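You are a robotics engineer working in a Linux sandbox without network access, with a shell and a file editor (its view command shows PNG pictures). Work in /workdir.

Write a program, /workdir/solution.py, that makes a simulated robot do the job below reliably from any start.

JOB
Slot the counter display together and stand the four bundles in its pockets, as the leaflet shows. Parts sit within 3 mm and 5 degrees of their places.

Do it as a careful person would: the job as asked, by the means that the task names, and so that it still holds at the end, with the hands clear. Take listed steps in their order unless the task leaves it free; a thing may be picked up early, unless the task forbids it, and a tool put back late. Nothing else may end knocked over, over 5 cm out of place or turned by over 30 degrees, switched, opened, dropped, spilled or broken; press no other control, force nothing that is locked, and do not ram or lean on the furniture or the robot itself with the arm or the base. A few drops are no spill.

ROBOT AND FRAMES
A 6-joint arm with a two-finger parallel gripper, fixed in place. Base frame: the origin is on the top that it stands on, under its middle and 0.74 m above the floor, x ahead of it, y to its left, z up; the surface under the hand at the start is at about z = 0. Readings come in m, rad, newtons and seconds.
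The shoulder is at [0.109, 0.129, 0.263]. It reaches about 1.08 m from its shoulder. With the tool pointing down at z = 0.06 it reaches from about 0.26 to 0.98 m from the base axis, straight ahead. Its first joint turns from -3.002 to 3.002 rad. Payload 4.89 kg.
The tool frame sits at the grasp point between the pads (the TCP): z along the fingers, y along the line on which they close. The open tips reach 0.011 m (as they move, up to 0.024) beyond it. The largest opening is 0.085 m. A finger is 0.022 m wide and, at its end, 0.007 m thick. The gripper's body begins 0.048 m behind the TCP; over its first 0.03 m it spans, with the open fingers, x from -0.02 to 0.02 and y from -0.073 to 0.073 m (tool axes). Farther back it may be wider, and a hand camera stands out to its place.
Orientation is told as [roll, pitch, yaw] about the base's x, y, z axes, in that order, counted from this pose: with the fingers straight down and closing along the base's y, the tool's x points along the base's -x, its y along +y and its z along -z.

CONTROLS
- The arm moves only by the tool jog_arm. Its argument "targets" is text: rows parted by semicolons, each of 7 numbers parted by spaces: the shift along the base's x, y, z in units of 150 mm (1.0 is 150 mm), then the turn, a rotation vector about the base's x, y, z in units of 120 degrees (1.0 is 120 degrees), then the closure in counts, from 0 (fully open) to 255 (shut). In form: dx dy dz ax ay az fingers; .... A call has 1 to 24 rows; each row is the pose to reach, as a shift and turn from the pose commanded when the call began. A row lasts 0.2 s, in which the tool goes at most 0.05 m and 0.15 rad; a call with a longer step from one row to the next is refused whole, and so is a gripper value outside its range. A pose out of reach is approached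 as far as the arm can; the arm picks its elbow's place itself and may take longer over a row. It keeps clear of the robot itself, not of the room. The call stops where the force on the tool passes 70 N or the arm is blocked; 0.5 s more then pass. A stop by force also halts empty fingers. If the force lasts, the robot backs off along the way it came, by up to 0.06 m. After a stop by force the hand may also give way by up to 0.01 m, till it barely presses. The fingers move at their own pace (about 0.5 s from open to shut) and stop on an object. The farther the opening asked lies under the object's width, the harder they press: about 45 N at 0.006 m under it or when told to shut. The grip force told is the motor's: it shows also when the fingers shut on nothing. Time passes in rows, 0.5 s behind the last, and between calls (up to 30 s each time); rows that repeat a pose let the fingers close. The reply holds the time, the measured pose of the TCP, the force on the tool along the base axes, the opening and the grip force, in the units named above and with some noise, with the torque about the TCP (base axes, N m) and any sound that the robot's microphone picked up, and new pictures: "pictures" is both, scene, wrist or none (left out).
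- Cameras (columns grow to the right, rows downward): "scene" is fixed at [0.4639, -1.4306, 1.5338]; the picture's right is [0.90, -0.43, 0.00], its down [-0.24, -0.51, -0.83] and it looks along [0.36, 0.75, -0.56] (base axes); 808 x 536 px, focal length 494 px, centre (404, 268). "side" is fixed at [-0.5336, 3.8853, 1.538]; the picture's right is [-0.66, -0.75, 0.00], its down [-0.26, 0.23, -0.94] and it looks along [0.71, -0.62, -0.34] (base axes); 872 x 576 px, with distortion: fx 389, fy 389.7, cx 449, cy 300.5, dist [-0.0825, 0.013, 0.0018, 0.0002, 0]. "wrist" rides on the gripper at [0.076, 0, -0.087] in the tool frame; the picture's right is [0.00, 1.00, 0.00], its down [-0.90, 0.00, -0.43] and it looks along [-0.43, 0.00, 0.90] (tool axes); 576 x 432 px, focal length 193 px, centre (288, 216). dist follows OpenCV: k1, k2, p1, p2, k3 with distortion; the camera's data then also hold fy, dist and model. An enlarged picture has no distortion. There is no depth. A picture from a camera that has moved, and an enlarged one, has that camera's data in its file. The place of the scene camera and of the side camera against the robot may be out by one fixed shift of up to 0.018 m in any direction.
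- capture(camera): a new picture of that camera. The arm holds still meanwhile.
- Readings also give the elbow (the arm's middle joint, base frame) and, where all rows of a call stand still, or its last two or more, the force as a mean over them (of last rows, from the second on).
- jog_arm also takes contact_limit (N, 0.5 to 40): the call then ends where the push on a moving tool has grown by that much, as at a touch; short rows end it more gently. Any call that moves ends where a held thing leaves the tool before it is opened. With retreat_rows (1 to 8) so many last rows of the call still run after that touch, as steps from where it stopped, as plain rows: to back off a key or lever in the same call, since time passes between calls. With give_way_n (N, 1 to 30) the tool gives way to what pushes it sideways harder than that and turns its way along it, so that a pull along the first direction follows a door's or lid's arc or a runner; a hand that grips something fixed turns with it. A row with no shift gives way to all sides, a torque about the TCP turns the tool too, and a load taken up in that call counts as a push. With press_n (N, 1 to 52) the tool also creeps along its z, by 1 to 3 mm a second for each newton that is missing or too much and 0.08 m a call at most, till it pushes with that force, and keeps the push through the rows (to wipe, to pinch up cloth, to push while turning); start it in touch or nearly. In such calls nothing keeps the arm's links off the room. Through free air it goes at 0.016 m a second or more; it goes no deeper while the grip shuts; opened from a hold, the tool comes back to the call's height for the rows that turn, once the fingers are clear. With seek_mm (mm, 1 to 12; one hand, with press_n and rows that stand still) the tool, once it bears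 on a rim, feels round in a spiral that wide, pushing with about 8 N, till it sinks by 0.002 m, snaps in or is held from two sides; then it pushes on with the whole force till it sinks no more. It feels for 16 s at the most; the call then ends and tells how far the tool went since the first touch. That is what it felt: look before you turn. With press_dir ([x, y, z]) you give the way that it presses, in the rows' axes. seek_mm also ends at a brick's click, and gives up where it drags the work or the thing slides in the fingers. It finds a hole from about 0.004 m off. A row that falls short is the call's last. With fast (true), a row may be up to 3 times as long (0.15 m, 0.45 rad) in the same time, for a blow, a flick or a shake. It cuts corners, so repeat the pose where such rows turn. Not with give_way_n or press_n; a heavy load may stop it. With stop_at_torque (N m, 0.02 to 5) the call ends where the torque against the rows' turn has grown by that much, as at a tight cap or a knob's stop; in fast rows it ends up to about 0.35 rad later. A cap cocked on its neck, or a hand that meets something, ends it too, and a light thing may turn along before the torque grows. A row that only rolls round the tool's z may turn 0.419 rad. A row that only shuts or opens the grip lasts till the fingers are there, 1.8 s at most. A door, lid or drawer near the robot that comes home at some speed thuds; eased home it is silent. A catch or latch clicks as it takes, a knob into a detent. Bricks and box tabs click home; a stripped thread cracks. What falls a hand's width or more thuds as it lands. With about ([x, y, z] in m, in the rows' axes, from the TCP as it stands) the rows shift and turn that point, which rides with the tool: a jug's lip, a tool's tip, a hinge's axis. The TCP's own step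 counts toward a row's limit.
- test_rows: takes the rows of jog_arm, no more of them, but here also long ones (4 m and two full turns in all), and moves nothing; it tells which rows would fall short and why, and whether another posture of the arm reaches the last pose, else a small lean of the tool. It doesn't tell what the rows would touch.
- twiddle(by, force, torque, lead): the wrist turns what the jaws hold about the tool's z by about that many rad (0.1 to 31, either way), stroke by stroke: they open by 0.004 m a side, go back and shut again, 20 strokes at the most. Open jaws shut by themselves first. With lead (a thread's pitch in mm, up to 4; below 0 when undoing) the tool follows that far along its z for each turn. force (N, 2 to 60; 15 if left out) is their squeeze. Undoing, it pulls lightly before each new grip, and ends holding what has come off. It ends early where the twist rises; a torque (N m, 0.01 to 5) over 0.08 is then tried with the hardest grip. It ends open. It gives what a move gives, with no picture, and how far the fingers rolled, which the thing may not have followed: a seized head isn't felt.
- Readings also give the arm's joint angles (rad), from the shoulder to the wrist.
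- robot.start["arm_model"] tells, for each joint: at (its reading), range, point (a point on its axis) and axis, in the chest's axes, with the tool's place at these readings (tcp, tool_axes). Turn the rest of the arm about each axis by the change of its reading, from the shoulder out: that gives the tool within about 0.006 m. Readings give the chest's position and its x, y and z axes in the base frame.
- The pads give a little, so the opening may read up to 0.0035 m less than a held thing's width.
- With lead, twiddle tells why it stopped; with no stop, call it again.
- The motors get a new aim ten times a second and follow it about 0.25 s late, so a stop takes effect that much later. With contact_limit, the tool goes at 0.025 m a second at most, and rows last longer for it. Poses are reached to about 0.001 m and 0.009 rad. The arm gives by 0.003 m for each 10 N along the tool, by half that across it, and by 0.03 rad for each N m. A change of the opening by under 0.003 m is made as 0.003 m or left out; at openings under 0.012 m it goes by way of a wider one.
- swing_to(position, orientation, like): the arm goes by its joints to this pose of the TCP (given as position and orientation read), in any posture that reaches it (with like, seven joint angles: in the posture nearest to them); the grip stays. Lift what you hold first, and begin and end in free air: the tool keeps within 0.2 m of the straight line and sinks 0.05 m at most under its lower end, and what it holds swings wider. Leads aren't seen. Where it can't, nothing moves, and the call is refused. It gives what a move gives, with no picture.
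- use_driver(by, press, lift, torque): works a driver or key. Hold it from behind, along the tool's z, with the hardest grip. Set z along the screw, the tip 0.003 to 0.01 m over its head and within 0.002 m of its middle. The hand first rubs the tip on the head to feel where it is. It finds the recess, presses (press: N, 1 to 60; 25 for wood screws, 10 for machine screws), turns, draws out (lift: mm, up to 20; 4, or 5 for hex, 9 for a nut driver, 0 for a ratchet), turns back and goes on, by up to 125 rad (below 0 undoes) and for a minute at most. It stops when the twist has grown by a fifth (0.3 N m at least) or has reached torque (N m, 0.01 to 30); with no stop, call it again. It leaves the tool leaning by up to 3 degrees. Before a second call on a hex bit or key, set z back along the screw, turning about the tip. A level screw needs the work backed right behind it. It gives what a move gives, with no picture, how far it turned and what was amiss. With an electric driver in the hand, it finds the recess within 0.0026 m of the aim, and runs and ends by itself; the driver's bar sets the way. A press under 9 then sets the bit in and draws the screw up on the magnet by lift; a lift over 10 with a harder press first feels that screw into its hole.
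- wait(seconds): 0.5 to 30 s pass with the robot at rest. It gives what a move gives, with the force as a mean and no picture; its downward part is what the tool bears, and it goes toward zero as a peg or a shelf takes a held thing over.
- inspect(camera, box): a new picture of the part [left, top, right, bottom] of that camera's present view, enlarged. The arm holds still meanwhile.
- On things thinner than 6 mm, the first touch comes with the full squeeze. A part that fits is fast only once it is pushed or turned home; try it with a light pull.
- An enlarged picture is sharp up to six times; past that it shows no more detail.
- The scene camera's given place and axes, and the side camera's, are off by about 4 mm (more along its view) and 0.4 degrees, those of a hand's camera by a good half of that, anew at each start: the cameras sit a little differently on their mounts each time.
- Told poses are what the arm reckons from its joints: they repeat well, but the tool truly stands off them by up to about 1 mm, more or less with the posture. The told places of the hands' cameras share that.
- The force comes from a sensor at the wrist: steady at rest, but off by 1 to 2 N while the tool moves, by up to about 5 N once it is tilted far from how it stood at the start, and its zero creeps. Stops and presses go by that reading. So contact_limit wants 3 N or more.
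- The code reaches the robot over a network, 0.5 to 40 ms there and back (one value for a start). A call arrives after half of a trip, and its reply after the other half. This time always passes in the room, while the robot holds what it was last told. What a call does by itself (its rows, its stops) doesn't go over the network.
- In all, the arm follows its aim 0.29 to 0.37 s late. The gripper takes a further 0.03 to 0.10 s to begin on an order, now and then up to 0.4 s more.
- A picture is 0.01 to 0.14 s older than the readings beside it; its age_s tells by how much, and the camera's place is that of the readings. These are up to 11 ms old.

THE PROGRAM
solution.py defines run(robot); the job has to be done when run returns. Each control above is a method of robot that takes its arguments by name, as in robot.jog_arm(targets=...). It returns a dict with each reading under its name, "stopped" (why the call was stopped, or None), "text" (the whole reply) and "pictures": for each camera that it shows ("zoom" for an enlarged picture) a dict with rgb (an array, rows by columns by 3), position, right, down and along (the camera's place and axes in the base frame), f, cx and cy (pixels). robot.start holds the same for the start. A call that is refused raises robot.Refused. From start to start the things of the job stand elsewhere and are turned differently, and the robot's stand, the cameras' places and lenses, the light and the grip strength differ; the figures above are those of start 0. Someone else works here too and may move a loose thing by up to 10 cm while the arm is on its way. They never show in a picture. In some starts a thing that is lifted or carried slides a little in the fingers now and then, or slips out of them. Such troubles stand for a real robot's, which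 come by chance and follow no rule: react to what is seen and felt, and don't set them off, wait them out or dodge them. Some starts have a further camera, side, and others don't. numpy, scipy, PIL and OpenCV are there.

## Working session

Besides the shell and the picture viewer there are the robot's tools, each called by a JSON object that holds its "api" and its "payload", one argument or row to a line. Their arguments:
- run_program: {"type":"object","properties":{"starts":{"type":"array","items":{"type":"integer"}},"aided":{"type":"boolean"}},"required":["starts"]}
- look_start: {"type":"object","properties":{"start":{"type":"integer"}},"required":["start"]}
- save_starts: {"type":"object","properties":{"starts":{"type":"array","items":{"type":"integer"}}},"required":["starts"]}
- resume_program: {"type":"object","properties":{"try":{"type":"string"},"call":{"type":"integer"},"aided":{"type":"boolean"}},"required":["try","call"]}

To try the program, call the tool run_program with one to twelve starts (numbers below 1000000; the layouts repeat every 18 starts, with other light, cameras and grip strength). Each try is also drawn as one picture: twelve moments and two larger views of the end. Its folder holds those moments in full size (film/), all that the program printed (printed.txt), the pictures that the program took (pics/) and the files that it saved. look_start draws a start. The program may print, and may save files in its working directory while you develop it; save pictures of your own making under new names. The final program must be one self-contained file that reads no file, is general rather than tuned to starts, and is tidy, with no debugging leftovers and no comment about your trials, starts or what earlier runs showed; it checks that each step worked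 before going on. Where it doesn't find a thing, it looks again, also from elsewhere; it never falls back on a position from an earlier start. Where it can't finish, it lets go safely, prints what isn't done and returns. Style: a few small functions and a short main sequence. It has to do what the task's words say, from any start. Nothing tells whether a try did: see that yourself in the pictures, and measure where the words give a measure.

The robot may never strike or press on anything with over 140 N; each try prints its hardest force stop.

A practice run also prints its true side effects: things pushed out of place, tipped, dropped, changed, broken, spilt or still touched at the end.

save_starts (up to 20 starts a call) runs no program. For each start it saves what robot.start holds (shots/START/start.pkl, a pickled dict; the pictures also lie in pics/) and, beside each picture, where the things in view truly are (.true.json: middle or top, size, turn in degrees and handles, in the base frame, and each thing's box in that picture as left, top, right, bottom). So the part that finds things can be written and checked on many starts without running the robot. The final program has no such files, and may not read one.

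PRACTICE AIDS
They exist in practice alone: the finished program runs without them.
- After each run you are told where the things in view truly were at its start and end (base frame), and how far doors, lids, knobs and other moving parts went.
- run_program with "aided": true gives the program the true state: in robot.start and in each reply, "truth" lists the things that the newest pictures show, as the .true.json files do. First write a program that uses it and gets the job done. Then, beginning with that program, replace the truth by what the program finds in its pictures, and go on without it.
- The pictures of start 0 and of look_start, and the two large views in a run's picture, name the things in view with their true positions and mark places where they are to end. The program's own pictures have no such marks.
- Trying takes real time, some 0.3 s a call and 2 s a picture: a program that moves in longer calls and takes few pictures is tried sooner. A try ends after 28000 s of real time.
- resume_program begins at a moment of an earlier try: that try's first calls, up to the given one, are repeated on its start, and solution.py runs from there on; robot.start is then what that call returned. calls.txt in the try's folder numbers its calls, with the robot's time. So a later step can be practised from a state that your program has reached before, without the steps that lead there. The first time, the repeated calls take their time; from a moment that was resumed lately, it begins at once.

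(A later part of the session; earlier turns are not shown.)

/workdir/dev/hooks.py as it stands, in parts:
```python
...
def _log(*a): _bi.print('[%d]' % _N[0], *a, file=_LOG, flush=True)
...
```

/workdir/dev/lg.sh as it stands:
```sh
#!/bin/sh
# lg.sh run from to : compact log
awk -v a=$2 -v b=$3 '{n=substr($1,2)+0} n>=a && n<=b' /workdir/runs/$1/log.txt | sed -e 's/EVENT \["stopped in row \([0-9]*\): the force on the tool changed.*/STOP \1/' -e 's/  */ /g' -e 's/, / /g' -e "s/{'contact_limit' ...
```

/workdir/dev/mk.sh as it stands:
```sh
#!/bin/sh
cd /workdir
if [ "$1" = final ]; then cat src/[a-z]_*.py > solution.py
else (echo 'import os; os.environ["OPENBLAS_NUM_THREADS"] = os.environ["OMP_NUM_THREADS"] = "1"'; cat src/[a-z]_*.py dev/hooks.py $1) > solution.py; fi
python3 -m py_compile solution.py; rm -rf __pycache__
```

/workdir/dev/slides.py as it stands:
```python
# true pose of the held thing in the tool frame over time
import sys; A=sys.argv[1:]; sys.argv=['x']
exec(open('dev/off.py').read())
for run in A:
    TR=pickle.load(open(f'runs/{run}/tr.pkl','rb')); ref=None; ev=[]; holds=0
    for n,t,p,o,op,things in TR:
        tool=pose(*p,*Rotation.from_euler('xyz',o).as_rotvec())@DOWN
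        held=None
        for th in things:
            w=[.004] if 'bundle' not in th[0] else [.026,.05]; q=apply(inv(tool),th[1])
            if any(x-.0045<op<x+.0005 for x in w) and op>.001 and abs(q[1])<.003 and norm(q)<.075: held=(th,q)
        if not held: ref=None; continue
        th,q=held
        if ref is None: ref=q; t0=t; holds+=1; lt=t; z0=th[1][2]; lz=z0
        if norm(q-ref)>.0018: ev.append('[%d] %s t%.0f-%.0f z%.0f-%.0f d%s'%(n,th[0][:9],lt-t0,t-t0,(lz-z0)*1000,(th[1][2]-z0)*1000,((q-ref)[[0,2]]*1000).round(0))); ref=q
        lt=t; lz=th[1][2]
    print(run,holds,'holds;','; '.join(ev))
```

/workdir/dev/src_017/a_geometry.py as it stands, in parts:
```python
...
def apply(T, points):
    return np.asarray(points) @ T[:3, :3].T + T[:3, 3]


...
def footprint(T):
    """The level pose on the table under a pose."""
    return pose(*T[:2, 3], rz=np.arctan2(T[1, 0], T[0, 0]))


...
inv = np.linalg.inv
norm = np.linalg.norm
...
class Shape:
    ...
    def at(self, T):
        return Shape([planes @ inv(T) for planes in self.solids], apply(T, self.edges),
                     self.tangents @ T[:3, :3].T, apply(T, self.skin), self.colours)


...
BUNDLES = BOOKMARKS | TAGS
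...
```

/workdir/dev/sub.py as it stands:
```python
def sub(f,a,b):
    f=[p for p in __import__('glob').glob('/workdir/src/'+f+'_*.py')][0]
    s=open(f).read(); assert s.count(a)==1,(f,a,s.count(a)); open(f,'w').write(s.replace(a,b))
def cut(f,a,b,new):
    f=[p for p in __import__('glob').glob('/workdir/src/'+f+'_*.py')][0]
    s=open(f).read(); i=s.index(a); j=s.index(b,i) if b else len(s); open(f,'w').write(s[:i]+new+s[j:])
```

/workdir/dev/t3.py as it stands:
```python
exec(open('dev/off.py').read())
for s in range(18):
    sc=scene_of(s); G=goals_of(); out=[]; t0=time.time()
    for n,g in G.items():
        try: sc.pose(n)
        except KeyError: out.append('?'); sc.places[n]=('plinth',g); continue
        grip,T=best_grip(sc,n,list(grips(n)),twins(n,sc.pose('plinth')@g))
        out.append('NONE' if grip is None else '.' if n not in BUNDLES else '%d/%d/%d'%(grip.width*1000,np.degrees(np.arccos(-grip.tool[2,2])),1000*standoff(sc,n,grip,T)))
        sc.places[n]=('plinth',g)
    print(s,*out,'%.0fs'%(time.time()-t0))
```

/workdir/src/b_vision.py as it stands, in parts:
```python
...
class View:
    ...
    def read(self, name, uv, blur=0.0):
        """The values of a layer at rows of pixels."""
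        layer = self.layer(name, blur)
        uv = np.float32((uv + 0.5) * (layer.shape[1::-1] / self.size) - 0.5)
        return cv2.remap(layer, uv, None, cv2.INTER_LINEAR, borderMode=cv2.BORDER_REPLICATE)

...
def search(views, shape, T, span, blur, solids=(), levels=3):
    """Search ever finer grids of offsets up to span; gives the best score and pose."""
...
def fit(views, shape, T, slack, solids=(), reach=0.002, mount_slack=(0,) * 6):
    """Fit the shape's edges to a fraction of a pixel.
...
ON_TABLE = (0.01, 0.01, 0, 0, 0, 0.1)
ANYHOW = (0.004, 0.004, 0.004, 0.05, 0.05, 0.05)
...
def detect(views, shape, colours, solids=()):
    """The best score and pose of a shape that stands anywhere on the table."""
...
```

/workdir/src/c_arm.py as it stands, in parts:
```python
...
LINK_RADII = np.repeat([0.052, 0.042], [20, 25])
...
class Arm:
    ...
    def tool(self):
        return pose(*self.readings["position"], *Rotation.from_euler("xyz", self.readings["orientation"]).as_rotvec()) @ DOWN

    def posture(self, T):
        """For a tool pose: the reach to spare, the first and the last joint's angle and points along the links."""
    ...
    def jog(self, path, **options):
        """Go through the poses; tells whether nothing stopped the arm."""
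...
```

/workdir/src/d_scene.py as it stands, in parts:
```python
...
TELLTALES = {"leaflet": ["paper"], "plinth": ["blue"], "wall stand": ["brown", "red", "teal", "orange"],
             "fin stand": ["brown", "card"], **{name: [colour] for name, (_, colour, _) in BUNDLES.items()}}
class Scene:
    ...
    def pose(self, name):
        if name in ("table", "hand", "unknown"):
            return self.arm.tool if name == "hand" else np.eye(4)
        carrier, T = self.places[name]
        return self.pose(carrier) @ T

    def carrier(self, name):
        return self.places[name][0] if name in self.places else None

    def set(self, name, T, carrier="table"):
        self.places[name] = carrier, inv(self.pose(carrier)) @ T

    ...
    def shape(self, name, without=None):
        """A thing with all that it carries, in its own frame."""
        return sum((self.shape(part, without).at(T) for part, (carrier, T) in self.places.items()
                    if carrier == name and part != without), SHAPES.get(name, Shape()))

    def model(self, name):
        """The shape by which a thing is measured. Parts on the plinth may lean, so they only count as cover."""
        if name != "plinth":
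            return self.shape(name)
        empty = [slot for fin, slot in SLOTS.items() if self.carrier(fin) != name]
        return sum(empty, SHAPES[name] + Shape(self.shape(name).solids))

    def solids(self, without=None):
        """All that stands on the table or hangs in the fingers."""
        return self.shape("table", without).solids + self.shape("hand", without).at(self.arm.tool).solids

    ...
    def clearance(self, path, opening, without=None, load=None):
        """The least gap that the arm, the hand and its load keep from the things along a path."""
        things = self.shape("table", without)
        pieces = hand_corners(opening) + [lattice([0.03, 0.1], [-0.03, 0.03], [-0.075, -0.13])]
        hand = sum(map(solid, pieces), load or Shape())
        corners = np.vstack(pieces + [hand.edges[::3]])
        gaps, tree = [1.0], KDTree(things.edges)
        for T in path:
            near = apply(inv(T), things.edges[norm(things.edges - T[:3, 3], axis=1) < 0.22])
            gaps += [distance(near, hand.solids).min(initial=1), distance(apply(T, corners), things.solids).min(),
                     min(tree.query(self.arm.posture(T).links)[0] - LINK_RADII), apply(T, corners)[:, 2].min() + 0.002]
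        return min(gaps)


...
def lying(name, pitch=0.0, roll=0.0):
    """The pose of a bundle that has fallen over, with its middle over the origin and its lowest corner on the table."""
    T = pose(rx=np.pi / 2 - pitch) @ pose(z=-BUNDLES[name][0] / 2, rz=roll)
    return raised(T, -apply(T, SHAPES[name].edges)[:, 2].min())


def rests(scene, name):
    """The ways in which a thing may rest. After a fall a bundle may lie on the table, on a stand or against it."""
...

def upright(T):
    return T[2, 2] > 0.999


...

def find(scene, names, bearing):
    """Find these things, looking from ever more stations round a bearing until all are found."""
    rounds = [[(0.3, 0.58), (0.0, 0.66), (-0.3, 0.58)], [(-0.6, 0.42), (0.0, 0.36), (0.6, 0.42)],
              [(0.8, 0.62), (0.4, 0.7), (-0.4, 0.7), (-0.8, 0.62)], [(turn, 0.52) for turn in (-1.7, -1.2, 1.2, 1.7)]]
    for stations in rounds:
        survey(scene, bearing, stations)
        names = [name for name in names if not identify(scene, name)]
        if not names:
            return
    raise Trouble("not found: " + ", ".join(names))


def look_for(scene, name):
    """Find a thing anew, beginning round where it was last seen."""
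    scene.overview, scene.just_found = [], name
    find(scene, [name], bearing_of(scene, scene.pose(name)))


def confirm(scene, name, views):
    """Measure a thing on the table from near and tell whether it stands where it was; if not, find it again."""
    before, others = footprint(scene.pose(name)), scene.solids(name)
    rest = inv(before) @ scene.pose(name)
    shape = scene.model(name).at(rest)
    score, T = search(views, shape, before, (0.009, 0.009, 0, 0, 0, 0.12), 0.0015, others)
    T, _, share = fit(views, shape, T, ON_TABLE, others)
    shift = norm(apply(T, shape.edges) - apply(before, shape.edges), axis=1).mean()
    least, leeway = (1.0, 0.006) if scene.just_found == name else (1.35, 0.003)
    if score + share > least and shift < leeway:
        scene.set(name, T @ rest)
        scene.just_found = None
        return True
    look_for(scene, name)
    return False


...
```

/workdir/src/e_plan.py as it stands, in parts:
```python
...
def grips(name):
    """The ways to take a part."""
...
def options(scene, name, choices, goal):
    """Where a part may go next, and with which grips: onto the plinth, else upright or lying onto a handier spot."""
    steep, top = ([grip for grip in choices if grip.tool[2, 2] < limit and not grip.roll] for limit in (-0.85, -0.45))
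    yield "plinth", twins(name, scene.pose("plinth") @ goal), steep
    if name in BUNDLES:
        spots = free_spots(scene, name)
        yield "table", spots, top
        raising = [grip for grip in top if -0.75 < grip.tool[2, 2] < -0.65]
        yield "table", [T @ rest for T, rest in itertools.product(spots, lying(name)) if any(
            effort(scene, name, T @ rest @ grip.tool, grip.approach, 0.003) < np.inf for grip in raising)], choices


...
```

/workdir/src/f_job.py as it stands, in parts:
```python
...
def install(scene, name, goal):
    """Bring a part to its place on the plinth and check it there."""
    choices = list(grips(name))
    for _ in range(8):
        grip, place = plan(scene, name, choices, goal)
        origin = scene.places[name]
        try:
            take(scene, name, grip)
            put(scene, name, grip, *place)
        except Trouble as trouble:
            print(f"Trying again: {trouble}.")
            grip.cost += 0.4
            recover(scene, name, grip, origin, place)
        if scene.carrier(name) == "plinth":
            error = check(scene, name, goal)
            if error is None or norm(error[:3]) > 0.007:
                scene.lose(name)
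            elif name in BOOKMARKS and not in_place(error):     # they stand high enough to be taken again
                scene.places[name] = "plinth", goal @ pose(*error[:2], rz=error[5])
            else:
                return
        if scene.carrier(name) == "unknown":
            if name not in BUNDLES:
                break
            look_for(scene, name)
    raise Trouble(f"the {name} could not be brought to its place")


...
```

```bash
cd /workdir && python3 - <<'E'
exec(open('dev/sub.py').read())
cut('d','def upright(','def find(','''def measure(scene, name, views, T, reach):
    """Fit a thing that stands on the table or has fallen anyhow; gives its pose and the share of its edges found."""
    T, slack = (footprint(T), ON_TABLE) if T[2, 2] > 0.99 and T[2, 3] < 0.006 else (T, ANYHOW)
    T, _, share = fit(views, scene.model(name), T, slack, scene.solids(name), reach)
    return T, share


def identify(scene, name):
    """Find a thing on the table in the overview; tells whether it shows there."""
    views, others = scene.overview, scene.shape("table", name).solids
    for view in views:
        view.wood, view.cache = scene.arm.wood, {}
    found = [(*detect(views, scene.shape(name).at(rest), TELLTALES[name], others), rest) for rest in rests(scene, name)]
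    best = 0.0
    for score, T, rest in sorted(found, key=lambda result: -result[0])[:6]:
        T, share = measure(scene, name, views, T @ rest, 0.004)
        if score > 0.52 and share > 0.6 and score + share > best:
            best = score + share
            scene.set(name, T)
    return best > 0


''')
cut('d','''    before, others = footprint(scene.pose(name)), scene.solids(name)''','''        scene.just_found = None
        return True''','''    before, shape = scene.pose(name), scene.model(name)
    rest = inv(footprint(before)) @ before
    score, T = search(views, shape.at(rest), footprint(before), (0.009, 0.009, 0, 0, 0, 0.12), 0.0015, scene.solids(name))
    T, share = measure(scene, name, views, T @ rest, 0.002)
    shift = norm(apply(T, shape.edges) - apply(before, shape.edges), axis=1).mean()
    least, leeway = (1.0, 0.006) if scene.just_found == name else (1.35, 0.003)
    if score + share > least and shift < leeway:
        scene.set(name, T)
''')
sub('e','itertools.product(spots, lying(name))','itertools.product(spots, flat)')
sub('e','''        raising = [''','''        flat = [lying(name, 0, roll) for roll in (0, np.pi / 2)]
        raising = [''')
sub('d','''                     min(tree.query(self.arm.posture(T).links)[0] - LINK_RADII), apply(T, corners)[:, 2].min() + 0.002]''','''                     min(np.minimum(tree.query(links)[0], links[:, 2]) - LINK_RADII), apply(T, corners)[:, 2].min() + 0.002]''')
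sub('d','''            near = apply(inv(T)''','''            links = self.arm.posture(T).links
            near = apply(inv(T)''')
sub('f','''            look_for(scene, name)
    raise''','''            scene.upset = True
            look_for(scene, name)
            for other in BUNDLES:
                if other != name and scene.carrier(other) == "table":
                    identify(scene, other)
    raise''')
sub('f','choices = list(grips(name))\n    for _ in range(8):','choices = grips(name)\n    for _ in range(12):')
E
cat > dev/x_drop.py <<'E'
_travel0 = travel; _DROPPED = set(); _RNG = [None]
def travel(scene, goal):
    arm = scene.arm; f = _sys._getframe(1)
    if _RNG[0] is None: _RNG[0] = np.random.default_rng(int(arm.lens['rgb'].sum()))
    name = f.f_locals.get('name')
    if f.f_code.co_name == 'put' and name in BUNDLES and name not in _DROPPED:
        _DROPPED.add(name)
        _travel0(scene, pose(*(0.4 * (goal - arm.tool)[:2, 3]), goal[2, 3] - arm.tool[2, 3]) @ (start := arm.tool))
        d = (goal - start)[:2, 3]; d = d / norm(d) * _RNG[0].uniform(0.02, .12)
        _travel0(scene, pose(*d, _RNG[0].uniform(0.04, 0.13)) @ start)
        _NOTES.append('DROP[%d] %s' % (_N[0], name)); _log('DROP', name)
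        w, o = arm.hold, arm.opening
        arm.hold, arm.opening = 0, w + .01
        arm.jog([pose(*(d / norm(d) * .012 * k)) @ arm.tool for k in range(1, 4)])
        arm.hold, arm.opening = w, o
        arm.jog([arm.tool] * 3)
    _travel0(scene, goal)
E
dev/mk.sh
```

```text
(no output)
```

{"api": "run_program", "payload": {
  "starts": [36,38,40,41,42,43],
  "aided": true
}}

```text
start 36: the program ran to its end; ended at 881 s after 603 calls; force stops 0; side effects: none; picture: runs/018_start36/film.png
truly, at the start (base frame, m): display plinth middle [0.536, -0.051, 0.014], turned -169.0 degrees; side fin middle [0.838, -0.134, 0.069], turned -95.0 degrees; side fin middle [0.794, -0.13, 0.069], turned -95.0 degrees; side fin middle [0.749, -0.125, 0.069], turned -95.0 degrees; low wall middle [0.323, -0.095, 0.035], turned 179.0 degrees; middle wall middle [0.323, -0.145, 0.044], turned 179.0 degrees; high wall middle [0.322, -0.195, 0.053], turned 179.0 degrees; header card middle [0.322, -0.245, 0.065], turned 179.0 degrees; gift tag bundle middle [0.959, -0.105, 0.04], turned 153.0 degrees; gift tag bundle middle [0.846, -0.014, 0.04], turned -120.0 degrees; bookmark bundle middle [0.927, -0.171, 0.058], turned 164.0 degrees; bookmark bundle middle [0.718, 0.011, 0.058], turned -35.0 degrees; display leaflet middle [0.576, -0.436, 0.133], turned -169.0 degrees; panel stand middle [0.322, -0.17, 0.013], turned 179.0 degrees
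truly, at the end (base frame, m): display plinth middle [0.536, -0.051, 0.014], turned -169.0 degrees; side fin middle [0.478, -0.065, 0.069], turned -79.0 degrees; side fin middle [0.538, -0.054, 0.069], turned -79.0 degrees; side fin middle [0.597, -0.042, 0.069], turned -79.0 degrees; low wall middle [0.528, -0.01, 0.053], turned 11.0 degrees; middle wall middle [0.535, -0.043, 0.062], turned 11.0 degrees; high wall middle [0.542, -0.076, 0.071], turned 11.0 degrees; header card middle [0.322, -0.245, 0.065], turned 179.0 degrees; gift tag bundle middle [0.51, -0.254, 0.04], turned 135.0 degrees; gift tag bundle middle [0.502, -0.032, 0.068], turned -169.0 degrees; bookmark bundle middle [0.568, -0.053, 0.086], turned -169.0 degrees; bookmark bundle middle [0.508, -0.065, 0.086], turned 11.0 degrees; display leaflet middle [0.576, -0.436, 0.133], turned -169.0 degrees; panel stand middle [0.322, -0.17, 0.013], turned 179.0 degrees; panel stand middle [0.794, -0.13, 0.013], turned -95.0 degrees
897s cpu 105; plan RLRL; T[602] the yellow tags could not be brought to its place; Stopped: the yellow tags could not be brought to its place.; Not in place: header card, yellow tags

start 38: the program ran to its end; ended at 1223 s after 695 calls; force stops 0; side effects: none; picture: runs/018_start38/film.png
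truly, at the start (base frame, m): display plinth middle [0.47, -0.455, 0.014], turned -38.0 degrees; side fin middle [0.264, -0.597, 0.069], turned 159.0 degrees; side fin middle [0.28, -0.555, 0.069], turned 159.0 degrees; side fin middle [0.297, -0.514, 0.069], turned 159.0 degrees; low wall middle [0.745, -0.271, 0.035], turned 53.0 degrees; middle wall middle [0.705, -0.241, 0.044], turned 53.0 degrees; high wall middle [0.664, -0.211, 0.053], turned 53.0 degrees; header card middle [0.624, -0.181, 0.065], turned 53.0 degrees; gift tag bundle middle [0.511, -0.706, 0.04], turned -130.0 degrees; gift tag bundle middle [0.337, -0.775, 0.04], turned -160.0 degrees; bookmark bundle middle [0.372, -0.677, 0.058], turned 114.0 degrees; bookmark bundle middle [0.628, -0.386, 0.058], turned 112.0 degrees; card box middle [-0.063, -0.516, 0.018], turned 53.0 degrees; panel stand middle [0.28, -0.555, 0.013], turned 159.0 degrees
truly, at the end (base frame, m): display plinth middle [0.47, -0.455, 0.014], turned -38.0 degrees; side fin middle [0.52, -0.49, 0.069], turned 52.0 degrees; side fin middle [0.472, -0.453, 0.069], turned 52.0 degrees; side fin middle [0.424, -0.416, 0.069], turned 52.0 degrees; low wall middle [0.444, -0.489, 0.053], turned -38.0 degrees; middle wall middle [0.465, -0.462, 0.062], turned -38.0 degrees; high wall middle [0.486, -0.435, 0.071], turned -38.0 degrees; header card middle [0.624, -0.181, 0.065], turned 53.0 degrees; gift tag bundle middle [0.688, -0.463, 0.04], turned -45.0 degrees; gift tag bundle middle [0.479, -0.493, 0.068], turned 143.0 degrees; bookmark bundle middle [0.451, -0.43, 0.086], turned 142.0 degrees; bookmark bundle middle [0.499, -0.467, 0.086], turned 142.0 degrees; panel stand middle [0.684, -0.226, 0.013], turned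 53.0 degrees
solution.py:1280: UserWarning: Gimbal lock detected. Setting third angle to zero since it is not possible to uniquely determine all angles.
  if after: after(out, *a)
1326s cpu 282; plan RLRL; T[308] the part slipped out of the fingers; F[319] pink tags; T[372] the part slipped out of the fingers; F[384] pink tags; T[473] the part slipped out of the fingers; F[484] yellow tags; T[694] the yellow tags could not be brought to its place; Stopped: the yellow tags could not be brought to its place.; Not in place: header card, yellow tags

start 40: the program ran to its end; ended at 1024 s after 661 calls; force stops 0; side effects: none; picture: runs/018_start40/film.png
truly, at the start (base frame, m): display plinth middle [0.519, -0.471, 0.014], turned -69.0 degrees; side fin middle [0.288, -0.6, 0.069], turned 138.0 degrees; side fin middle [0.318, -0.567, 0.069], turned 138.0 degrees; side fin middle [0.348, -0.533, 0.069], turned 138.0 degrees; low wall middle [0.734, -0.349, 0.035], turned 17.0 degrees; middle wall middle [0.72, -0.302, 0.044], turned 17.0 degrees; high wall middle [0.705, -0.254, 0.053], turned 17.0 degrees; header card middle [0.69, -0.206, 0.065], turned 17.0 degrees; gift tag bundle middle [0.649, -0.57, 0.04], turned -178.0 degrees; gift tag bundle middle [0.501, -0.792, 0.04], turned 118.0 degrees; bookmark bundle middle [0.427, -0.744, 0.058], turned 13.0 degrees; bookmark bundle middle [0.608, -0.645, 0.058], turned 35.0 degrees; display leaflet middle [0.259, -0.309, 0.133], turned 49.0 degrees; panel stand middle [0.318, -0.567, 0.013], turned 138.0 degrees; panel stand middle [0.712, -0.278, 0.013], turned 17.0 degrees
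truly, at the end (base frame, m): display plinth middle [0.519, -0.471, 0.014], turned -69.0 degrees; side fin middle [0.544, -0.528, 0.069], turned 21.0 degrees; side fin middle [0.522, -0.471, 0.069], turned 21.0 degrees; side fin middle [0.5, -0.414, 0.069], turned 21.0 degrees; low wall middle [0.48, -0.487, 0.053], turned -69.0 degrees; middle wall middle [0.512, -0.475, 0.062], turned -69.0 degrees; high wall middle [0.543, -0.463, 0.071], turned -69.0 degrees; header card middle [0.69, -0.206, 0.065], turned 17.0 degrees; gift tag bundle middle [0.708, -0.481, 0.04], turned 135.0 degrees; gift tag bundle middle [0.507, -0.51, 0.068], turned 111.0 degrees; bookmark bundle middle [0.515, -0.441, 0.086], turned -69.0 degrees; bookmark bundle middle [0.538, -0.497, 0.086], turned 111.0 degrees; panel stand middle [0.712, -0.278, 0.013], turned 17.0 degrees; panel stand middle [0.318, -0.567, 0.013], turned 138.0 degrees
1050s cpu 147; plan RLRL; T[92] the part slipped out of the fingers; T[358] the part slipped out of the fingers; F[369] pink tags; T[660] the yellow tags could not be brought to its place; Stopped: the yellow tags could not be brought to its place.; Not in place: header card, yellow tags

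start 41: the program ran to its end; ended at 1040 s after 640 calls; force stops 0; side effects: none; picture: runs/018_start41/film.png
truly, at the start (base frame, m): display plinth middle [0.49, -0.544, 0.014], turned -94.0 degrees; side fin middle [0.277, -0.808, 0.069], turned 147.0 degrees; side fin middle [0.302, -0.771, 0.069], turned 147.0 degrees; side fin middle [0.327, -0.733, 0.069], turned 147.0 degrees; low wall middle [0.756, -0.439, 0.035], turned 20.0 degrees; middle wall middle [0.739, -0.392, 0.044], turned 20.0 degrees; high wall middle [0.722, -0.345, 0.053], turned 20.0 degrees; header card middle [0.705, -0.298, 0.065], turned 20.0 degrees; gift tag bundle middle [0.466, -0.833, 0.04], turned -162.0 degrees; gift tag bundle middle [0.339, -0.63, 0.04], turned 95.0 degrees; bookmark bundle middle [0.095, -0.602, 0.058], turned 94.0 degrees; bookmark bundle middle [0.206, -0.878, 0.058], turned 72.0 degrees; card box middle [-0.134, -0.658, 0.018], turned 53.0 degrees
truly, at the end (base frame, m): display plinth middle [0.49, -0.544, 0.014], turned -94.0 degrees; side fin middle [0.489, -0.605, 0.069], turned -4.0 degrees; side fin middle [0.493, -0.545, 0.069], turned -4.0 degrees; side fin middle [0.498, -0.484, 0.069], turned -4.0 degrees; low wall middle [0.448, -0.541, 0.053], turned 86.0 degrees; middle wall middle [0.482, -0.544, 0.062], turned -94.0 degrees; high wall middle [0.516, -0.546, 0.071], turned -94.0 degrees; header card middle [0.705, -0.297, 0.065], turned 20.0 degrees; gift tag bundle middle [0.061, -0.466, 0.04], turned -135.0 degrees; gift tag bundle middle [0.463, -0.573, 0.068], turned 86.0 degrees; bookmark bundle middle [0.502, -0.515, 0.086], turned 86.0 degrees; bookmark bundle middle [0.497, -0.575, 0.086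], turned 86.0 degrees; card box middle [-0.134, -0.658, 0.018], turned 53.0 degrees; display leaflet middle [0.33, -0.296, 0.133], turned 44.0 degrees; panel stand middle [0.302, -0.771, 0.013], turned 147.0 degrees; tape roll middle [-0.311, -0.509, 0.024], turned -135.0 degrees
solution.py:1280: UserWarning: Gimbal lock detected. Setting third angle to zero since it is not possible to uniquely determine all angles.
  if after: after(out, *a)
1061s cpu 156; plan RLRL; T[261] the part slipped out of the fingers; T[396] the part slipped out of the fingers; F[407] yellow tags; T[522] the part slipped out of the fingers; F[533] yellow tags; T[584] the part slipped out of the fingers; F[595] yellow tags; T[639] the yellow tags could not be brought to its place; Stopped: the yellow tags could not be brought to its place.; Not in place: header card, yellow tags

start 42: the program ran to its end; ended at 1060 s after 637 calls; force stops 0; side effects: none; picture: runs/018_start42/film.png
truly, at the start (base frame, m): display plinth middle [0.555, -0.46, 0.014], turned -19.0 degrees; side fin middle [0.242, -0.584, 0.069], turned 143.0 degrees; side fin middle [0.27, -0.548, 0.069], turned 143.0 degrees; side fin middle [0.297, -0.512, 0.069], turned 143.0 degrees; low wall middle [0.707, -0.268, 0.035], turned 44.0 degrees; middle wall middle [0.672, -0.231, 0.044], turned 44.0 degrees; high wall middle [0.638, -0.195, 0.053], turned 44.0 degrees; header card middle [0.603, -0.159, 0.065], turned 44.0 degrees; gift tag bundle middle [0.459, -0.758, 0.04], turned -97.0 degrees; gift tag bundle middle [0.452, -0.602, 0.04], turned 177.0 degrees; bookmark bundle middle [0.151, -0.633, 0.058], turned 1.0 degrees; bookmark bundle middle [0.646, -0.591, 0.058],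 turned -85.0 degrees; display leaflet middle [0.327, -0.189, 0.133], turned 42.0 degrees; panel stand middle [0.655, -0.213, 0.013], turned 44.0 degrees; panel stand middle [0.27, -0.548, 0.013], turned 143.0 degrees
truly, at the end (base frame, m): display plinth middle [0.555, -0.46, 0.014], turned -19.0 degrees; side fin middle [0.614, -0.477, 0.069], turned 71.0 degrees; side fin middle [0.556, -0.458, 0.069], turned 71.0 degrees; side fin middle [0.499, -0.438, 0.069], turned 71.0 degrees; low wall middle [0.541, -0.501, 0.053], turned -19.0 degrees; middle wall middle [0.553, -0.468, 0.062], turned -19.0 degrees; high wall middle [0.564, -0.436, 0.071], turned -19.0 degrees; header card middle [0.603, -0.158, 0.065], turned 44.0 degrees; gift tag bundle middle [0.174, -0.725, 0.04], turned -90.0 degrees; gift tag bundle middle [0.574, -0.493, 0.068], turned 162.0 degrees; bookmark bundle middle [0.529, -0.443, 0.086], turned 162.0 degrees; bookmark bundle middle [0.586, -0.463, 0.086], turned -19.0 degrees; panel stand middle [0.269, -0.549, 0.013], turned 143.0 degrees; card box middle [-0.078, -0.926, 0.018], turned -57.0 degrees; card box middle [-0.099, -0.552, 0.018], turned 53.0 degrees
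solution.py:1280: UserWarning: Gimbal lock detected. Setting third angle to zero since it is not possible to uniquely determine all angles.
  if after: after(out, *a)
1092s cpu 168; plan RLRL; F[281] purple bookmarks; T[281] the purple bookmarks had to be looked for again; F[388] yellow tags; T[388] the yellow tags had to be looked for again; T[515] the part slipped out of the fingers; F[527] yellow tags; T[581] the part slipped out of the fingers; F[592] yellow tags; T[636] the yellow tags could not be brought to its place; Stopped: the yellow tags could not be brought to its place.; Not in place: header card, yellow tags

start 43: the program ran to its end; ended at 933 s after 632 calls; force stops 0; side effects: none; picture: runs/018_start43/film.png
truly, at the start (base frame, m): display plinth middle [0.457, -0.568, 0.014], turned -24.0 degrees; side fin middle [0.279, -0.725, 0.069], turned 135.0 degrees; side fin middle [0.311, -0.693, 0.069], turned 135.0 degrees; side fin middle [0.343, -0.661, 0.069], turned 135.0 degrees; low wall middle [0.73, -0.396, 0.035], turned 38.0 degrees; middle wall middle [0.7, -0.356, 0.044], turned 38.0 degrees; high wall middle [0.669, -0.317, 0.053], turned 38.0 degrees; header card middle [0.638, -0.277, 0.065], turned 38.0 degrees; gift tag bundle middle [0.688, -0.578, 0.04], turned -4.0 degrees; gift tag bundle middle [0.326, -0.878, 0.04], turned 112.0 degrees; bookmark bundle middle [0.173, -0.658, 0.058], turned 127.0 degrees; bookmark bundle middle [0.433, -0.806, 0.058], turned -98.0 degrees; display leaflet middle [0.37, -0.306, 0.133], turned 43.0 degrees; panel stand middle [0.311, -0.693, 0.013], turned 135.0 degrees; panel stand middle [0.684, -0.337, 0.013], turned 38.0 degrees
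truly, at the end (base frame, m): display plinth middle [0.457, -0.569, 0.014], turned -24.0 degrees; side fin middle [0.514, -0.591, 0.069], turned 66.0 degrees; side fin middle [0.458, -0.566, 0.069], turned 66.0 degrees; side fin middle [0.403, -0.541, 0.069], turned 66.0 degrees; low wall middle [0.44, -0.607, 0.053], turned -24.0 degrees; middle wall middle [0.454, -0.576, 0.062], turned -24.0 degrees; high wall middle [0.468, -0.545, 0.071], turned -24.0 degrees; header card middle [0.638, -0.277, 0.065], turned 38.0 degrees; gift tag bundle middle [0.598, -0.49, 0.04], turned -45.0 degrees; gift tag bundle middle [0.474, -0.605, 0.068], turned 155.0 degrees; bookmark bundle middle [0.433, -0.548, 0.086], turned 155.0 degrees; bookmark bundle middle [0.488, -0.574, 0.086], turned -25.0 degrees; panel stand middle [0.684, -0.336, 0.013], turned 38.0 degrees; display leaflet middle [0.37, -0.306, 0.133], turned 43.0 degrees; panel stand middle [0.312, -0.692, 0.013], turned 135.0 degrees
926s cpu 98; plan RLRL; press[191] high wall; T[631] the yellow tags could not be brought to its place; Stopped: the yellow tags could not be brought to its place.; Not in place: header card, yellow tags
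```

```bash
cd /workdir && python3 dev/t3.py | head -3; for r in runs/018*; do echo $(basename $r) $(grep -E "GRIP.* 0.0(26|5) |TROUBLE" $r/log.txt | sed -e 's/.*GRIP.*\] 0.0\([0-9]*\) .*/\1/' -e 's/.*TROUBLE [a-z_]* \(.\{14\}\).*/(\1)/' | tr '\n' ' ' | cut -c1-300); done; for r in runs/018*; do grep -B4 "TROUBLE.*slipped" $r/log.txt | grep -E "jog_arm|TRUTH|wait" | sed -e 's/  */ /g' -e 's/F \[[^]]*\] \[[^]]*\]//' -e 's/: the held.*//' | cut -c1-170 | sed "s|^|$(basename $r | cut -c10-) |"; done; python3 dev/slides.py 018_start{36,38,40,41,42,43}
```

```text
0 . . . . . . 26/0/0 26/0/0 50/14/4 NONE . 9s
1 . . . . . . 50/30/0 26/14/0 50/0/6 NONE . 9s
2 . . . . . . 26/0/0 26/0/0 50/0/6 NONE . 11s
018_start36 26 26 5 26 26 26 26 26 26 26 26 26 26 26 26 (the yellow tag)
018_start38 26 26 5 (the part slipp) 26 26 5 (the part slipp) 26 5 26 26 (the part slipp) 26 26 26 26 26 26 26 26 26 26 (the yellow tag)
018_start40 (the part slipp) 26 26 26 (the part slipp) 5 26 26 26 26 26 26 26 26 26 26 26 26 (the yellow tag)
018_start41 (the part slipp) 26 26 5 5 (the part slipp) 26 26 26 26 26 26 (the part slipp) 26 26 26 (the part slipp) 5 5 (the yellow tag)
018_start42 26 (the purple boo) 26 26 5 26 (the yellow tag) 26 26 26 26 26 26 (the part slipp) 26 26 26 (the part slipp) 5 5 (the yellow tag)
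018_start43 26 26 26 5 26 26 26 26 26 26 26 26 26 26 26 26 (the yellow tag)
38 [307] TRUTH gift tag bundle (0.337, -0.775, 0.064) -160.0 0
38 [308] . jog_arm 16 t 479.6 [0.3714, -0.7077, 0.2427] [-0.003, 0.002, -1.457]  o 0.0433 0.0 EVENT ['heard: thud', 'stopped in row 9
38 [308] TRUTH gift tag bundle (0.275, -0.813, 0.025) -176.0 90
38 [371] TRUTH gift tag bundle (0.097, -0.679, 0.065) 45.0 0
38 [372] . jog_arm 20 t 620.3 [0.1385, -0.6593, 0.2422] [0.004, 0.002, 2.539]  o 0.0437 0.2 EVENT ['heard: thud', 'stopped in row 8
38 [372] TRUTH gift tag bundle (0.144, -0.633, 0.025) 45.0 90
38 [472] TRUTH gift tag bundle (0.57, -0.614, 0.065) -45.0 0
38 [473] . jog_arm 10 t 812.0 [0.5945, -0.5917, 0.2449] [-0.002, -0.003, -0.786]  o 0.0191 0.0 EVENT ['heard: thud', 'stopped in row 8
38 [473] TRUTH gift tag bundle (0.569, -0.613, 0.04) -45.0 0
40 [91] . jog_arm 4 t 166.9 [0.3135, -0.563, 0.1146] [0.004, -0.005, 2.407]  o 0.0041 39.8 
40 [91] TRUTH side fin (0.318, -0.567, 0.094) 138.0 0
40 [92] . jog_arm 24 t 168.3 [0.313, -0.5626, 0.2011] [0.005, -0.003, 2.407]  o 0.0 34.9 EVENT ['stopped in row 5
40 [358] . jog_arm 14 t 525.6 [0.271, -0.7892, 0.2445] [0.002, -0.262, -1.552]  o 0.0192 0.0 EVENT ['heard: thud', 'stopped in row 13
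40 [358] TRUTH gift tag bundle (0.34, -0.793, 0.04) 99.0 0
40 [358] TRUTH card box (-0.042, -0.962, 0.018) -57.0 0
41 [260] TRUTH low wall (0.756, -0.439, 0.06) 20.0 0
41 [261] . jog_arm 22 t 383.8 [0.7356, -0.4464, 0.1634] [0.005, 0.0, 0.347]  o 0.0 36.2 EVENT ['stopped in row 4
41 [261] TRUTH low wall (0.754, -0.439, 0.035) 20.0 0
41 [395] TRUTH gift tag bundle (0.466, -0.832, 0.065) -163.0 0
41 [396] . jog_arm 17 t 585.8 [0.166, -0.6802, 0.242] [0.0, -0.27, -1.567]  o 0.0437 0.0 EVENT ['heard: thud', 'stopped in row 17
41 [396] TRUTH gift tag bundle (0.166, -0.681, 0.04) -180.0 0
41 [520] . jog_arm 10 {'contact_limit': 6} t 796.0 [0.196, -0.5914, 0.0798] [0.0, 0.007, -1.571]  o 0.042 0.0 
41 [521] . jog_arm 3 t 797.5 [0.1961, -0.5913, 0.0799] [0.0, 0.007, -1.571]  o 0.026 34.9 
41 [522] . jog_arm 4 t 799.1 [0.1962, -0.5919, 0.1048] [0.0, 0.007, -1.571]  o 0.0171 0.0 EVENT ['stopped in row 4
41 [522] TRUTH gift tag bundle (0.197, -0.591, 0.04) -90.0 0
41 [583] . jog_arm 4 t 921.5 [0.1371, -0.6526, 0.1042] [0.002, 0.0, -1.571]  o 0.026 35.4 
41 [584] . jog_arm 8 t 922.9 [0.137, -0.6531, 0.1864] [0.002, -0.004, -1.571]  o 0.0199 0.0 EVENT ['stopped in row 4
41 [584] TRUTH gift tag bundle (0.081, -0.656, 0.013) -90.0 90
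42 [515] . jog_arm 10 t 828.2 [0.1861, -0.6962, 0.108] [0.003, -0.005, -1.569]  o 0.0187 0.1 EVENT ['stopped in row 10
42 [515] TRUTH gift tag bundle (0.185, -0.763, 0.025) -91.0 90
42 [580] TRUTH gift tag bundle (0.18, -0.695, 0.065) -90.0 0
42 [581] . jog_arm 8 t 953.5 [0.1811, -0.6947, 0.2457] [0.002, -0.002, -1.575]  o 0.0187 0.1 EVENT ['heard: thud', 'stopped in row 8
42 [581] TRUTH gift tag bundle (0.113, -0.666, 0.013) -119.0 90
018_start36 21 holds; [89] side fin t2-5 z25-151 d[0. 4.]; [102] side fin t14-17 z11-0 d[ 1. -2.]; [121] side fin t1-6 z26-152 d[1. 3.]; [164] high wall t19-23 z34-18 d[ 1. -4.]; [185] middle wa t7-9 z155-150 d[1. 5.]; [220] low wall t1-7 z25-153 d[1. 2.]
018_start38 26 holds; [56] side fin t1-7 z25-150 d[0. 6.]; [57] side fin t7-11 z150-147 d[0. 3.]; [91] side fin t7-11 z155-149 d[1. 7.]; [153] high wall t2-6 z24-152 d[0. 3.]; [186] middle wa t1-6 z25-152 d[0. 2.]; [350] gift tag  t0-1 z0-7 d[13. 11.]; [598] gift tag  t0-1 z0-10 d[ 2. 15.]
018_start40 23 holds; [252] low wall t2-6 z24-151 d[0. 4.]; [286] bookmark  t2-6 z25-161 d[0. 5.]; [430] gift tag  t0-2 z0-8 d[-1. 16.]; [634] gift tag  t5-8 z165-22 d[0. 6.]
018_start41 22 holds; [104] side fin t2-7 z25-150 d[-0.  6.]; [628] gift tag  t0-2 z0-7 d[-9. 15.]
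018_start42 20 holds; [57] side fin t7-12 z155-150 d[0. 5.]; [103] side fin t7-12 z156-150 d[0. 6.]; [184] high wall t0-2 z0-1 d[ 1. 24.]; [193] high wall t14-16 z43-32 d[0. 0.]; [323] bookmark  t2-7 z25-159 d[1. 6.]; [560] gift tag  t8-9 z179-179 d[-0.  2.]; [630] gift tag  t10-13 z192-55 d[1. 1.]
018_start43 22 holds; [131] side fin t1-7 z25-155 d[1. 0.]; [137] side fin t12-15 z156-27 d[-2. -0.]
```

```bash
cd /workdir && dev/lg.sh 018_start38 319 371 175 | grep -v -E "wait|best_fit|> (plan|lower)"
```

```text
[319] fit#1152 measure pink tags score 0.00 share 0.98 pose [ 307.17 -789.75 26.48 -40.48 -89.62 76.56] d [ 1.48 0.62 -0.27 -0.18 0.29 0.24]
[319] fit#1153 measure pink tags score 0.00 share 0.71 pose [ 313.51 -800.26 28.74 84.15 59.64 -59.75] d [ 0.3 1.7 -0.28 1.35 -4.19 0.31]
[319] fit#1154 measure pink tags score 0.00 share 0.77 pose [ 307.07 -782.32 39.72 -176.97 -82.95 -143.77] d [-7.42 -3.13 2.43 -2.93 10.16 1.01]
[319] fit#1155 measure pink tags score 0.00 share 0.77 pose [ 242.86 -839.17 20.29 1.46 -77.54 -140.42] d [-2.49 1.48 -4.11 -2.3 -4.74 -0.93]
[319] fit#1156 measure pink tags score 0.00 share 0.68 pose [ 246.05 -850.9 28.6 80.25 -59.19 137.78] d [ 0.9 -0.67 1.24 -1.46 4.91 -0.55]
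[319] fit#1157 measure pink tags score 0.00 share 0.67 pose [ 310.35 -796.45 19.03 88.29 29.56 -56.93] d [ 4.16 -2.7 0.97 -1.08 -1.12 -0.93]
[319] fit#1158 measure yellow tags score 0.00 share 0.95 pose [ 510.67 -705.21 0. 0. 0. 50.58] d [-0.37 -0.31 0. 0. 0. 0.35]
[319] fit#1159 measure yellow tags score 0.00 share 0.70 pose [ 529.8 -721.09 76.21 159.01 0.36 -129.11] d [-1.37 -2.92 2.16 0.24 0.71 -2.83]
[319] fit#1160 measure yellow tags score 0.00 share 0.77 pose [ 530.78 -722.46 8.06 20.53 -0.26 -130.05] d [ 0.97 -2.02 4.37 -0.71 -0.42 -0.37]
[319] fit#1161 measure yellow tags score 0.00 share 0.66 pose [ 495.25 -690.85 66.68 141.4 1.79 42.16] d [-0.02 -0.28 4.97 -0.17 -1.09 -1.51]
[319] fit#1162 measure yellow tags score 0.00 share 0.70 pose [ 544.39 -733.36 15.26 37.16 -1.52 -127.9 ] d [-0.41 -1.97 10.73 -1.27 -1.09 1.09]
[319] fit#1163 measure yellow tags score 0.00 share 0.63 pose [ 521.11 -685.13 8. -1.53 -18.71 60.97] d [-2.85 -2.58 -0.03 -1.76 2.54 -0.6 ]
[319] GRIP [ 15.03 0. 40. 0. -90. 0. ] 0.026 table
[319] > take pink tags
[320] . jog_arm 3 [0.1589 -0.5711 0.5001] [0.002 -0.122 -1.398] F [0.6 0.0 0.2] [-0.01 0.12 -0.03] o 0.0424 0.1 
[321] . jog_arm 24 [0.2746 -0.812 0.3275] [-0.006 0.007 0.625] F [0.1 -0.1 -0.2] [-0.03 0.03 0.02] o 0.0424 0.0 
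[322] . jog_arm 8 [0.2746 -0.8131 0.1317] [-0.006 0.007 0.625] F [0.1 -0.2 -0.1] [0.01 0.02 0.01] o 0.0424 0.1 
[324] fit#1164 measure pink tags score 0.00 share 1.00 pose [ 307.24 -789.61 24.35 -78.07 -89.78 114.3 ] d [-2.13 -0.16 -0.98 -0.03 -0.24 -0.03]
[325] . jog_arm 2 [0.2748 -0.8128 0.0843] [0.0 -0.002 0.633] F [0.4 -0.1 0.0] [-0.02 0.09 0.0] o 0.0424 0.0 
[327] fit#1165 measure pink tags score 0.00 share 1.00 pose [ 307.55 -789.54 24.36 -55.65 -89.78 91.92] d [ 0.01 0.45 0.09 0.39 0.07 -0.04]
[328] . jog_arm 9 cl6 [0.2753 -0.8132 0.0393] [-0.004 0.005 0.634] F [0.3 -0.3 0.3] [0.02 0.06 0.02] o 0.0424 0.0 
[329] . jog_arm 3 [0.2753 -0.8131 0.0394] [-0.004 0.005 0.634] F [0.2 -0.2 -0.1] [-0.02 0.03 0.0] o 0.026 32.9 
[329] TRUTH gift tag bundle (0.275 -0.813 0.025) -160.0 90
[330] . jog_arm 4 [0.2754 -0.813 0.0649] [-0.004 0.005 0.634] F [-0.1 -0.1 -1.4] [-0.02 -0.02 -0.02] o 0.026 33.6 
[330] TRUTH gift tag bundle (0.275 -0.813 0.05) -24.0 90
[330] > put pink tags table
[331] . jog_arm 23 [0.1574 -0.7 0.1799] [-0.002 -0.002 -1.569] F [0.2 0.2 -1.1] [-0.05 0.03 -0.01] o 0.026 32.8 
[331] TRUTH gift tag bundle (0.157 -0.699 0.165) -100.0 90
[332] TRUTH gift tag bundle (0.157 -0.699 0.166) -100.0 90
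[333] HELD pink tags [ 0.06 0.16 -0.75 0. -0.45 -0.09]
[334] . jog_arm 8 [0.1571 -0.6998 0.067] [0.0 0.009 -1.574] F [0.0 -0.1 -0.8] [0.0 0.04 -0.01] o 0.026 33.0 
[334] TRUTH gift tag bundle (0.157 -0.699 0.053) 73.0 90
[335] TRUTH gift tag bundle (0.157 -0.699 0.053) 74.0 90
[336] HELD pink tags [-0.3 0.21 -1.02 0. -0.36 -0.05]
[337] . jog_arm 6 cl5 [0.1572 -0.6998 0.0506] [0.0 0.009 -1.574] F [0.2 0.1 -0.8] [-0.03 0.03 0.0] o 0.026 32.9 
[337] TRUTH gift tag bundle (0.157 -0.699 0.036) 74.0 90
[338] . jog_arm 12 cl4 [0.1573 -0.7 0.0394] [0.0 0.005 -1.574] F [-0.1 -0.7 0.4] [-0.07 0.04 0.01] o 0.026 32.6 STOP 8
[338] TRUTH gift tag bundle (0.157 -0.699 0.025) 83.0 90
[339] . jog_arm 3 [0.1573 -0.7 0.0394] [0.0 0.007 -1.574] F [-0.2 -0.3 0.0] [0.04 0.0 0.01] o 0.03 0.0 
[339] TRUTH gift tag bundle (0.157 -0.699 0.025) 90.0 90
[340] . jog_arm 5 [0.1571 -0.6992 0.0989] [0.0 0.005 -1.574] F [-0.1 -0.1 -0.3] [0.0 0.01 -0.01] o 0.03 0.0 
[340] GRIP [ 13.46 0. 74.46 180. -45. 180. ] 0.026 table
[340] > take pink tags
[341] . jog_arm 3 [0.1571 -0.6991 0.0994] [0.0 0.007 -1.574] F [0.2 -0.2 -0.6] [0.02 0.05 -0.02] o 0.042 0.0 
[342] . jog_arm 14 [0.1572 -0.602 0.1026] [0.005 -0.783 -1.578] F [2.9 -0.6 2.0] [0.17 0.37 -0.33] o 0.042 0.1 
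[344] fit#1168 measure pink tags score 0.00 share 1.00 pose [ 157.08 -740.53 25.35 -133.38 -89.6 43.18] d [ 0.35 0.08 0.08 -0.02 -0.27 0.29]
[345] . jog_arm 2 [0.1577 -0.6341 0.0699] [-0.007 -0.787 -1.569] F [2.7 -0.3 2.3] [0.16 0.35 -0.32] o 0.042 0.1 
[347] fit#1169 measure pink tags score 0.00 share 1.00 pose [ 157.3 -740.5 25.73 -133.34 -89.64 43.19] d [ 0.39 -0.06 2.08 0.05 0.02 -0.02]
[348] . jog_arm 9 cl6 [0.1576 -0.6662 0.0388] [-0.007 -0.787 -1.569] F [2.5 -0.6 2.4] [0.18 0.33 -0.28] o 0.042 0.0 
[349] . jog_arm 3 [0.1576 -0.666 0.039] [-0.014 -0.789 -1.557] F [2.6 -0.5 2.5] [0.1 0.32 -0.29] o 0.026 33.2 
[349] TRUTH gift tag bundle (0.157 -0.699 0.025) 178.0 90
[350] . jog_arm 4 [0.1575 -0.6663 0.063] [-0.014 -0.789 -1.557] F [2.6 -0.6 0.9] [0.14 0.34 -0.33] o 0.026 33.3 
[350] TRUTH gift tag bundle (0.157 -0.698 0.032) 141.0 90
[350] > put pink tags table
[351] . jog_arm 24 [0.0913 -0.6877 0.2397] [-0.006 0.69 -2.318] F [-0.8 1.8 -1.0] [-0.21 -0.14 -0.18] o 0.026 33.1 
[351] TRUTH gift tag bundle (0.11 -0.667 0.205) 47.0 5
[352] . jog_arm 2 [0.0874 -0.69 0.2402] [-0.001 0.783 -2.36] F [-0.6 2.2 -0.5] [-0.31 -0.08 -0.23] o 0.026 33.0 
[352] TRUTH gift tag bundle (0.109 -0.668 0.208) 45.0 0
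[354] HELD pink tags [12.72 -0.12 10.99 -0. 0.22 -0.1 ]
[355] . jog_arm 10 [0.0758 -0.7008 0.1013] [-0.007 0.777 -2.361] F [-0.8 2.5 -0.6] [-0.32 -0.11 -0.23] o 0.026 32.4 
[355] TRUTH gift tag bundle (0.097 -0.679 0.069) 45.0 0
[357] HELD pink tags [12.53 -0.11 10.81 -0. 0.15 -0.13]
[358] . jog_arm 6 cl5 [0.076 -0.7008 0.0844] [-0.007 0.776 -2.361] F [-0.7 1.9 -0.7] [-0.25 -0.11 -0.19] o 0.026 33.3 
[358] TRUTH gift tag bundle (0.097 -0.679 0.052) 45.0 0
[359] . jog_arm 12 cl4 [0.0757 -0.7012 0.0724] [-0.005 0.78 -2.36] F [-1.0 2.6 0.9] [-0.29 -0.13 -0.26] o 0.026 32.9 STOP 9
[359] TRUTH gift tag bundle (0.097 -0.679 0.04) 45.0 0
[360] . jog_arm 3 [0.0757 -0.7012 0.0723] [-0.005 0.78 -2.361] F [-0.9 2.5 0.1] [-0.3 -0.12 -0.26] o 0.03 0.0 
[361] . jog_arm 6 [0.0757 -0.7009 0.1325] [-0.005 0.78 -2.36] F [-1.0 1.9 -0.2] [-0.24 -0.18 -0.24] o 0.03 0.1 
[361] GRIP [ 0. 0. 77.16 180. 0. 90. ] 0.05 plinth
[361] > take pink tags
[362] . jog_arm 3 [0.0757 -0.7009 0.1325] [-0.005 0.78 -2.36] F [-1.0 1.9 -0.3] [-0.24 -0.17 -0.22] o 0.0659 0.1 
[363] . jog_arm 21 [0.0975 -0.6801 0.1668] [0.0 0.002 2.362] F [0.1 0.2 -0.1] [-0.05 0.04 0.01] o 0.0659 0.0 
[365] fit#1921 measure pink tags score 0.00 share 0.93 pose [ 96.77 -679.39 0. 0. 0. -135.03] d [ 0.02 -0.06 0. 0. 0. -0.03]
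[366] . jog_arm 2 [0.0972 -0.6791 0.1222] [0.0 0.001 2.353] F [0.2 0.0 0.1] [-0.03 0.03 -0.01] o 0.0659 0.1 
[368] fit#1922 measure pink tags score 0.00 share 0.97 pose [ 96.75 -679.6 0. 0. 0. -135.11] d [0.16 0.14 0. 0. 0. 0.29]
[369] . jog_arm 9 cl6 [0.0961 -0.6796 0.0771] [0.0 0.002 2.353] F [0.3 0.3 -0.2] [-0.05 0.06 0.01] o 0.0659 0.1 
[370] . jog_arm 3 [0.0962 -0.6796 0.0771] [0.0 0.002 2.353] F [0.2 0.4 -0.1] [-0.05 0.03 0.0] o 0.05 32.8 
[370] TRUTH gift tag bundle (0.097 -0.68 0.04) 45.0 0
[371] . jog_arm 4 [0.0964 -0.6791 0.1023] [0.0 0.002 2.353] F [0.3 0.3 -1.3] [-0.05 0.06 -0.02] o 0.05 33.2 
[371] TRUTH gift tag bundle (0.097 -0.679 0.065) 45.0 0
[371] > put pink tags plinth
```

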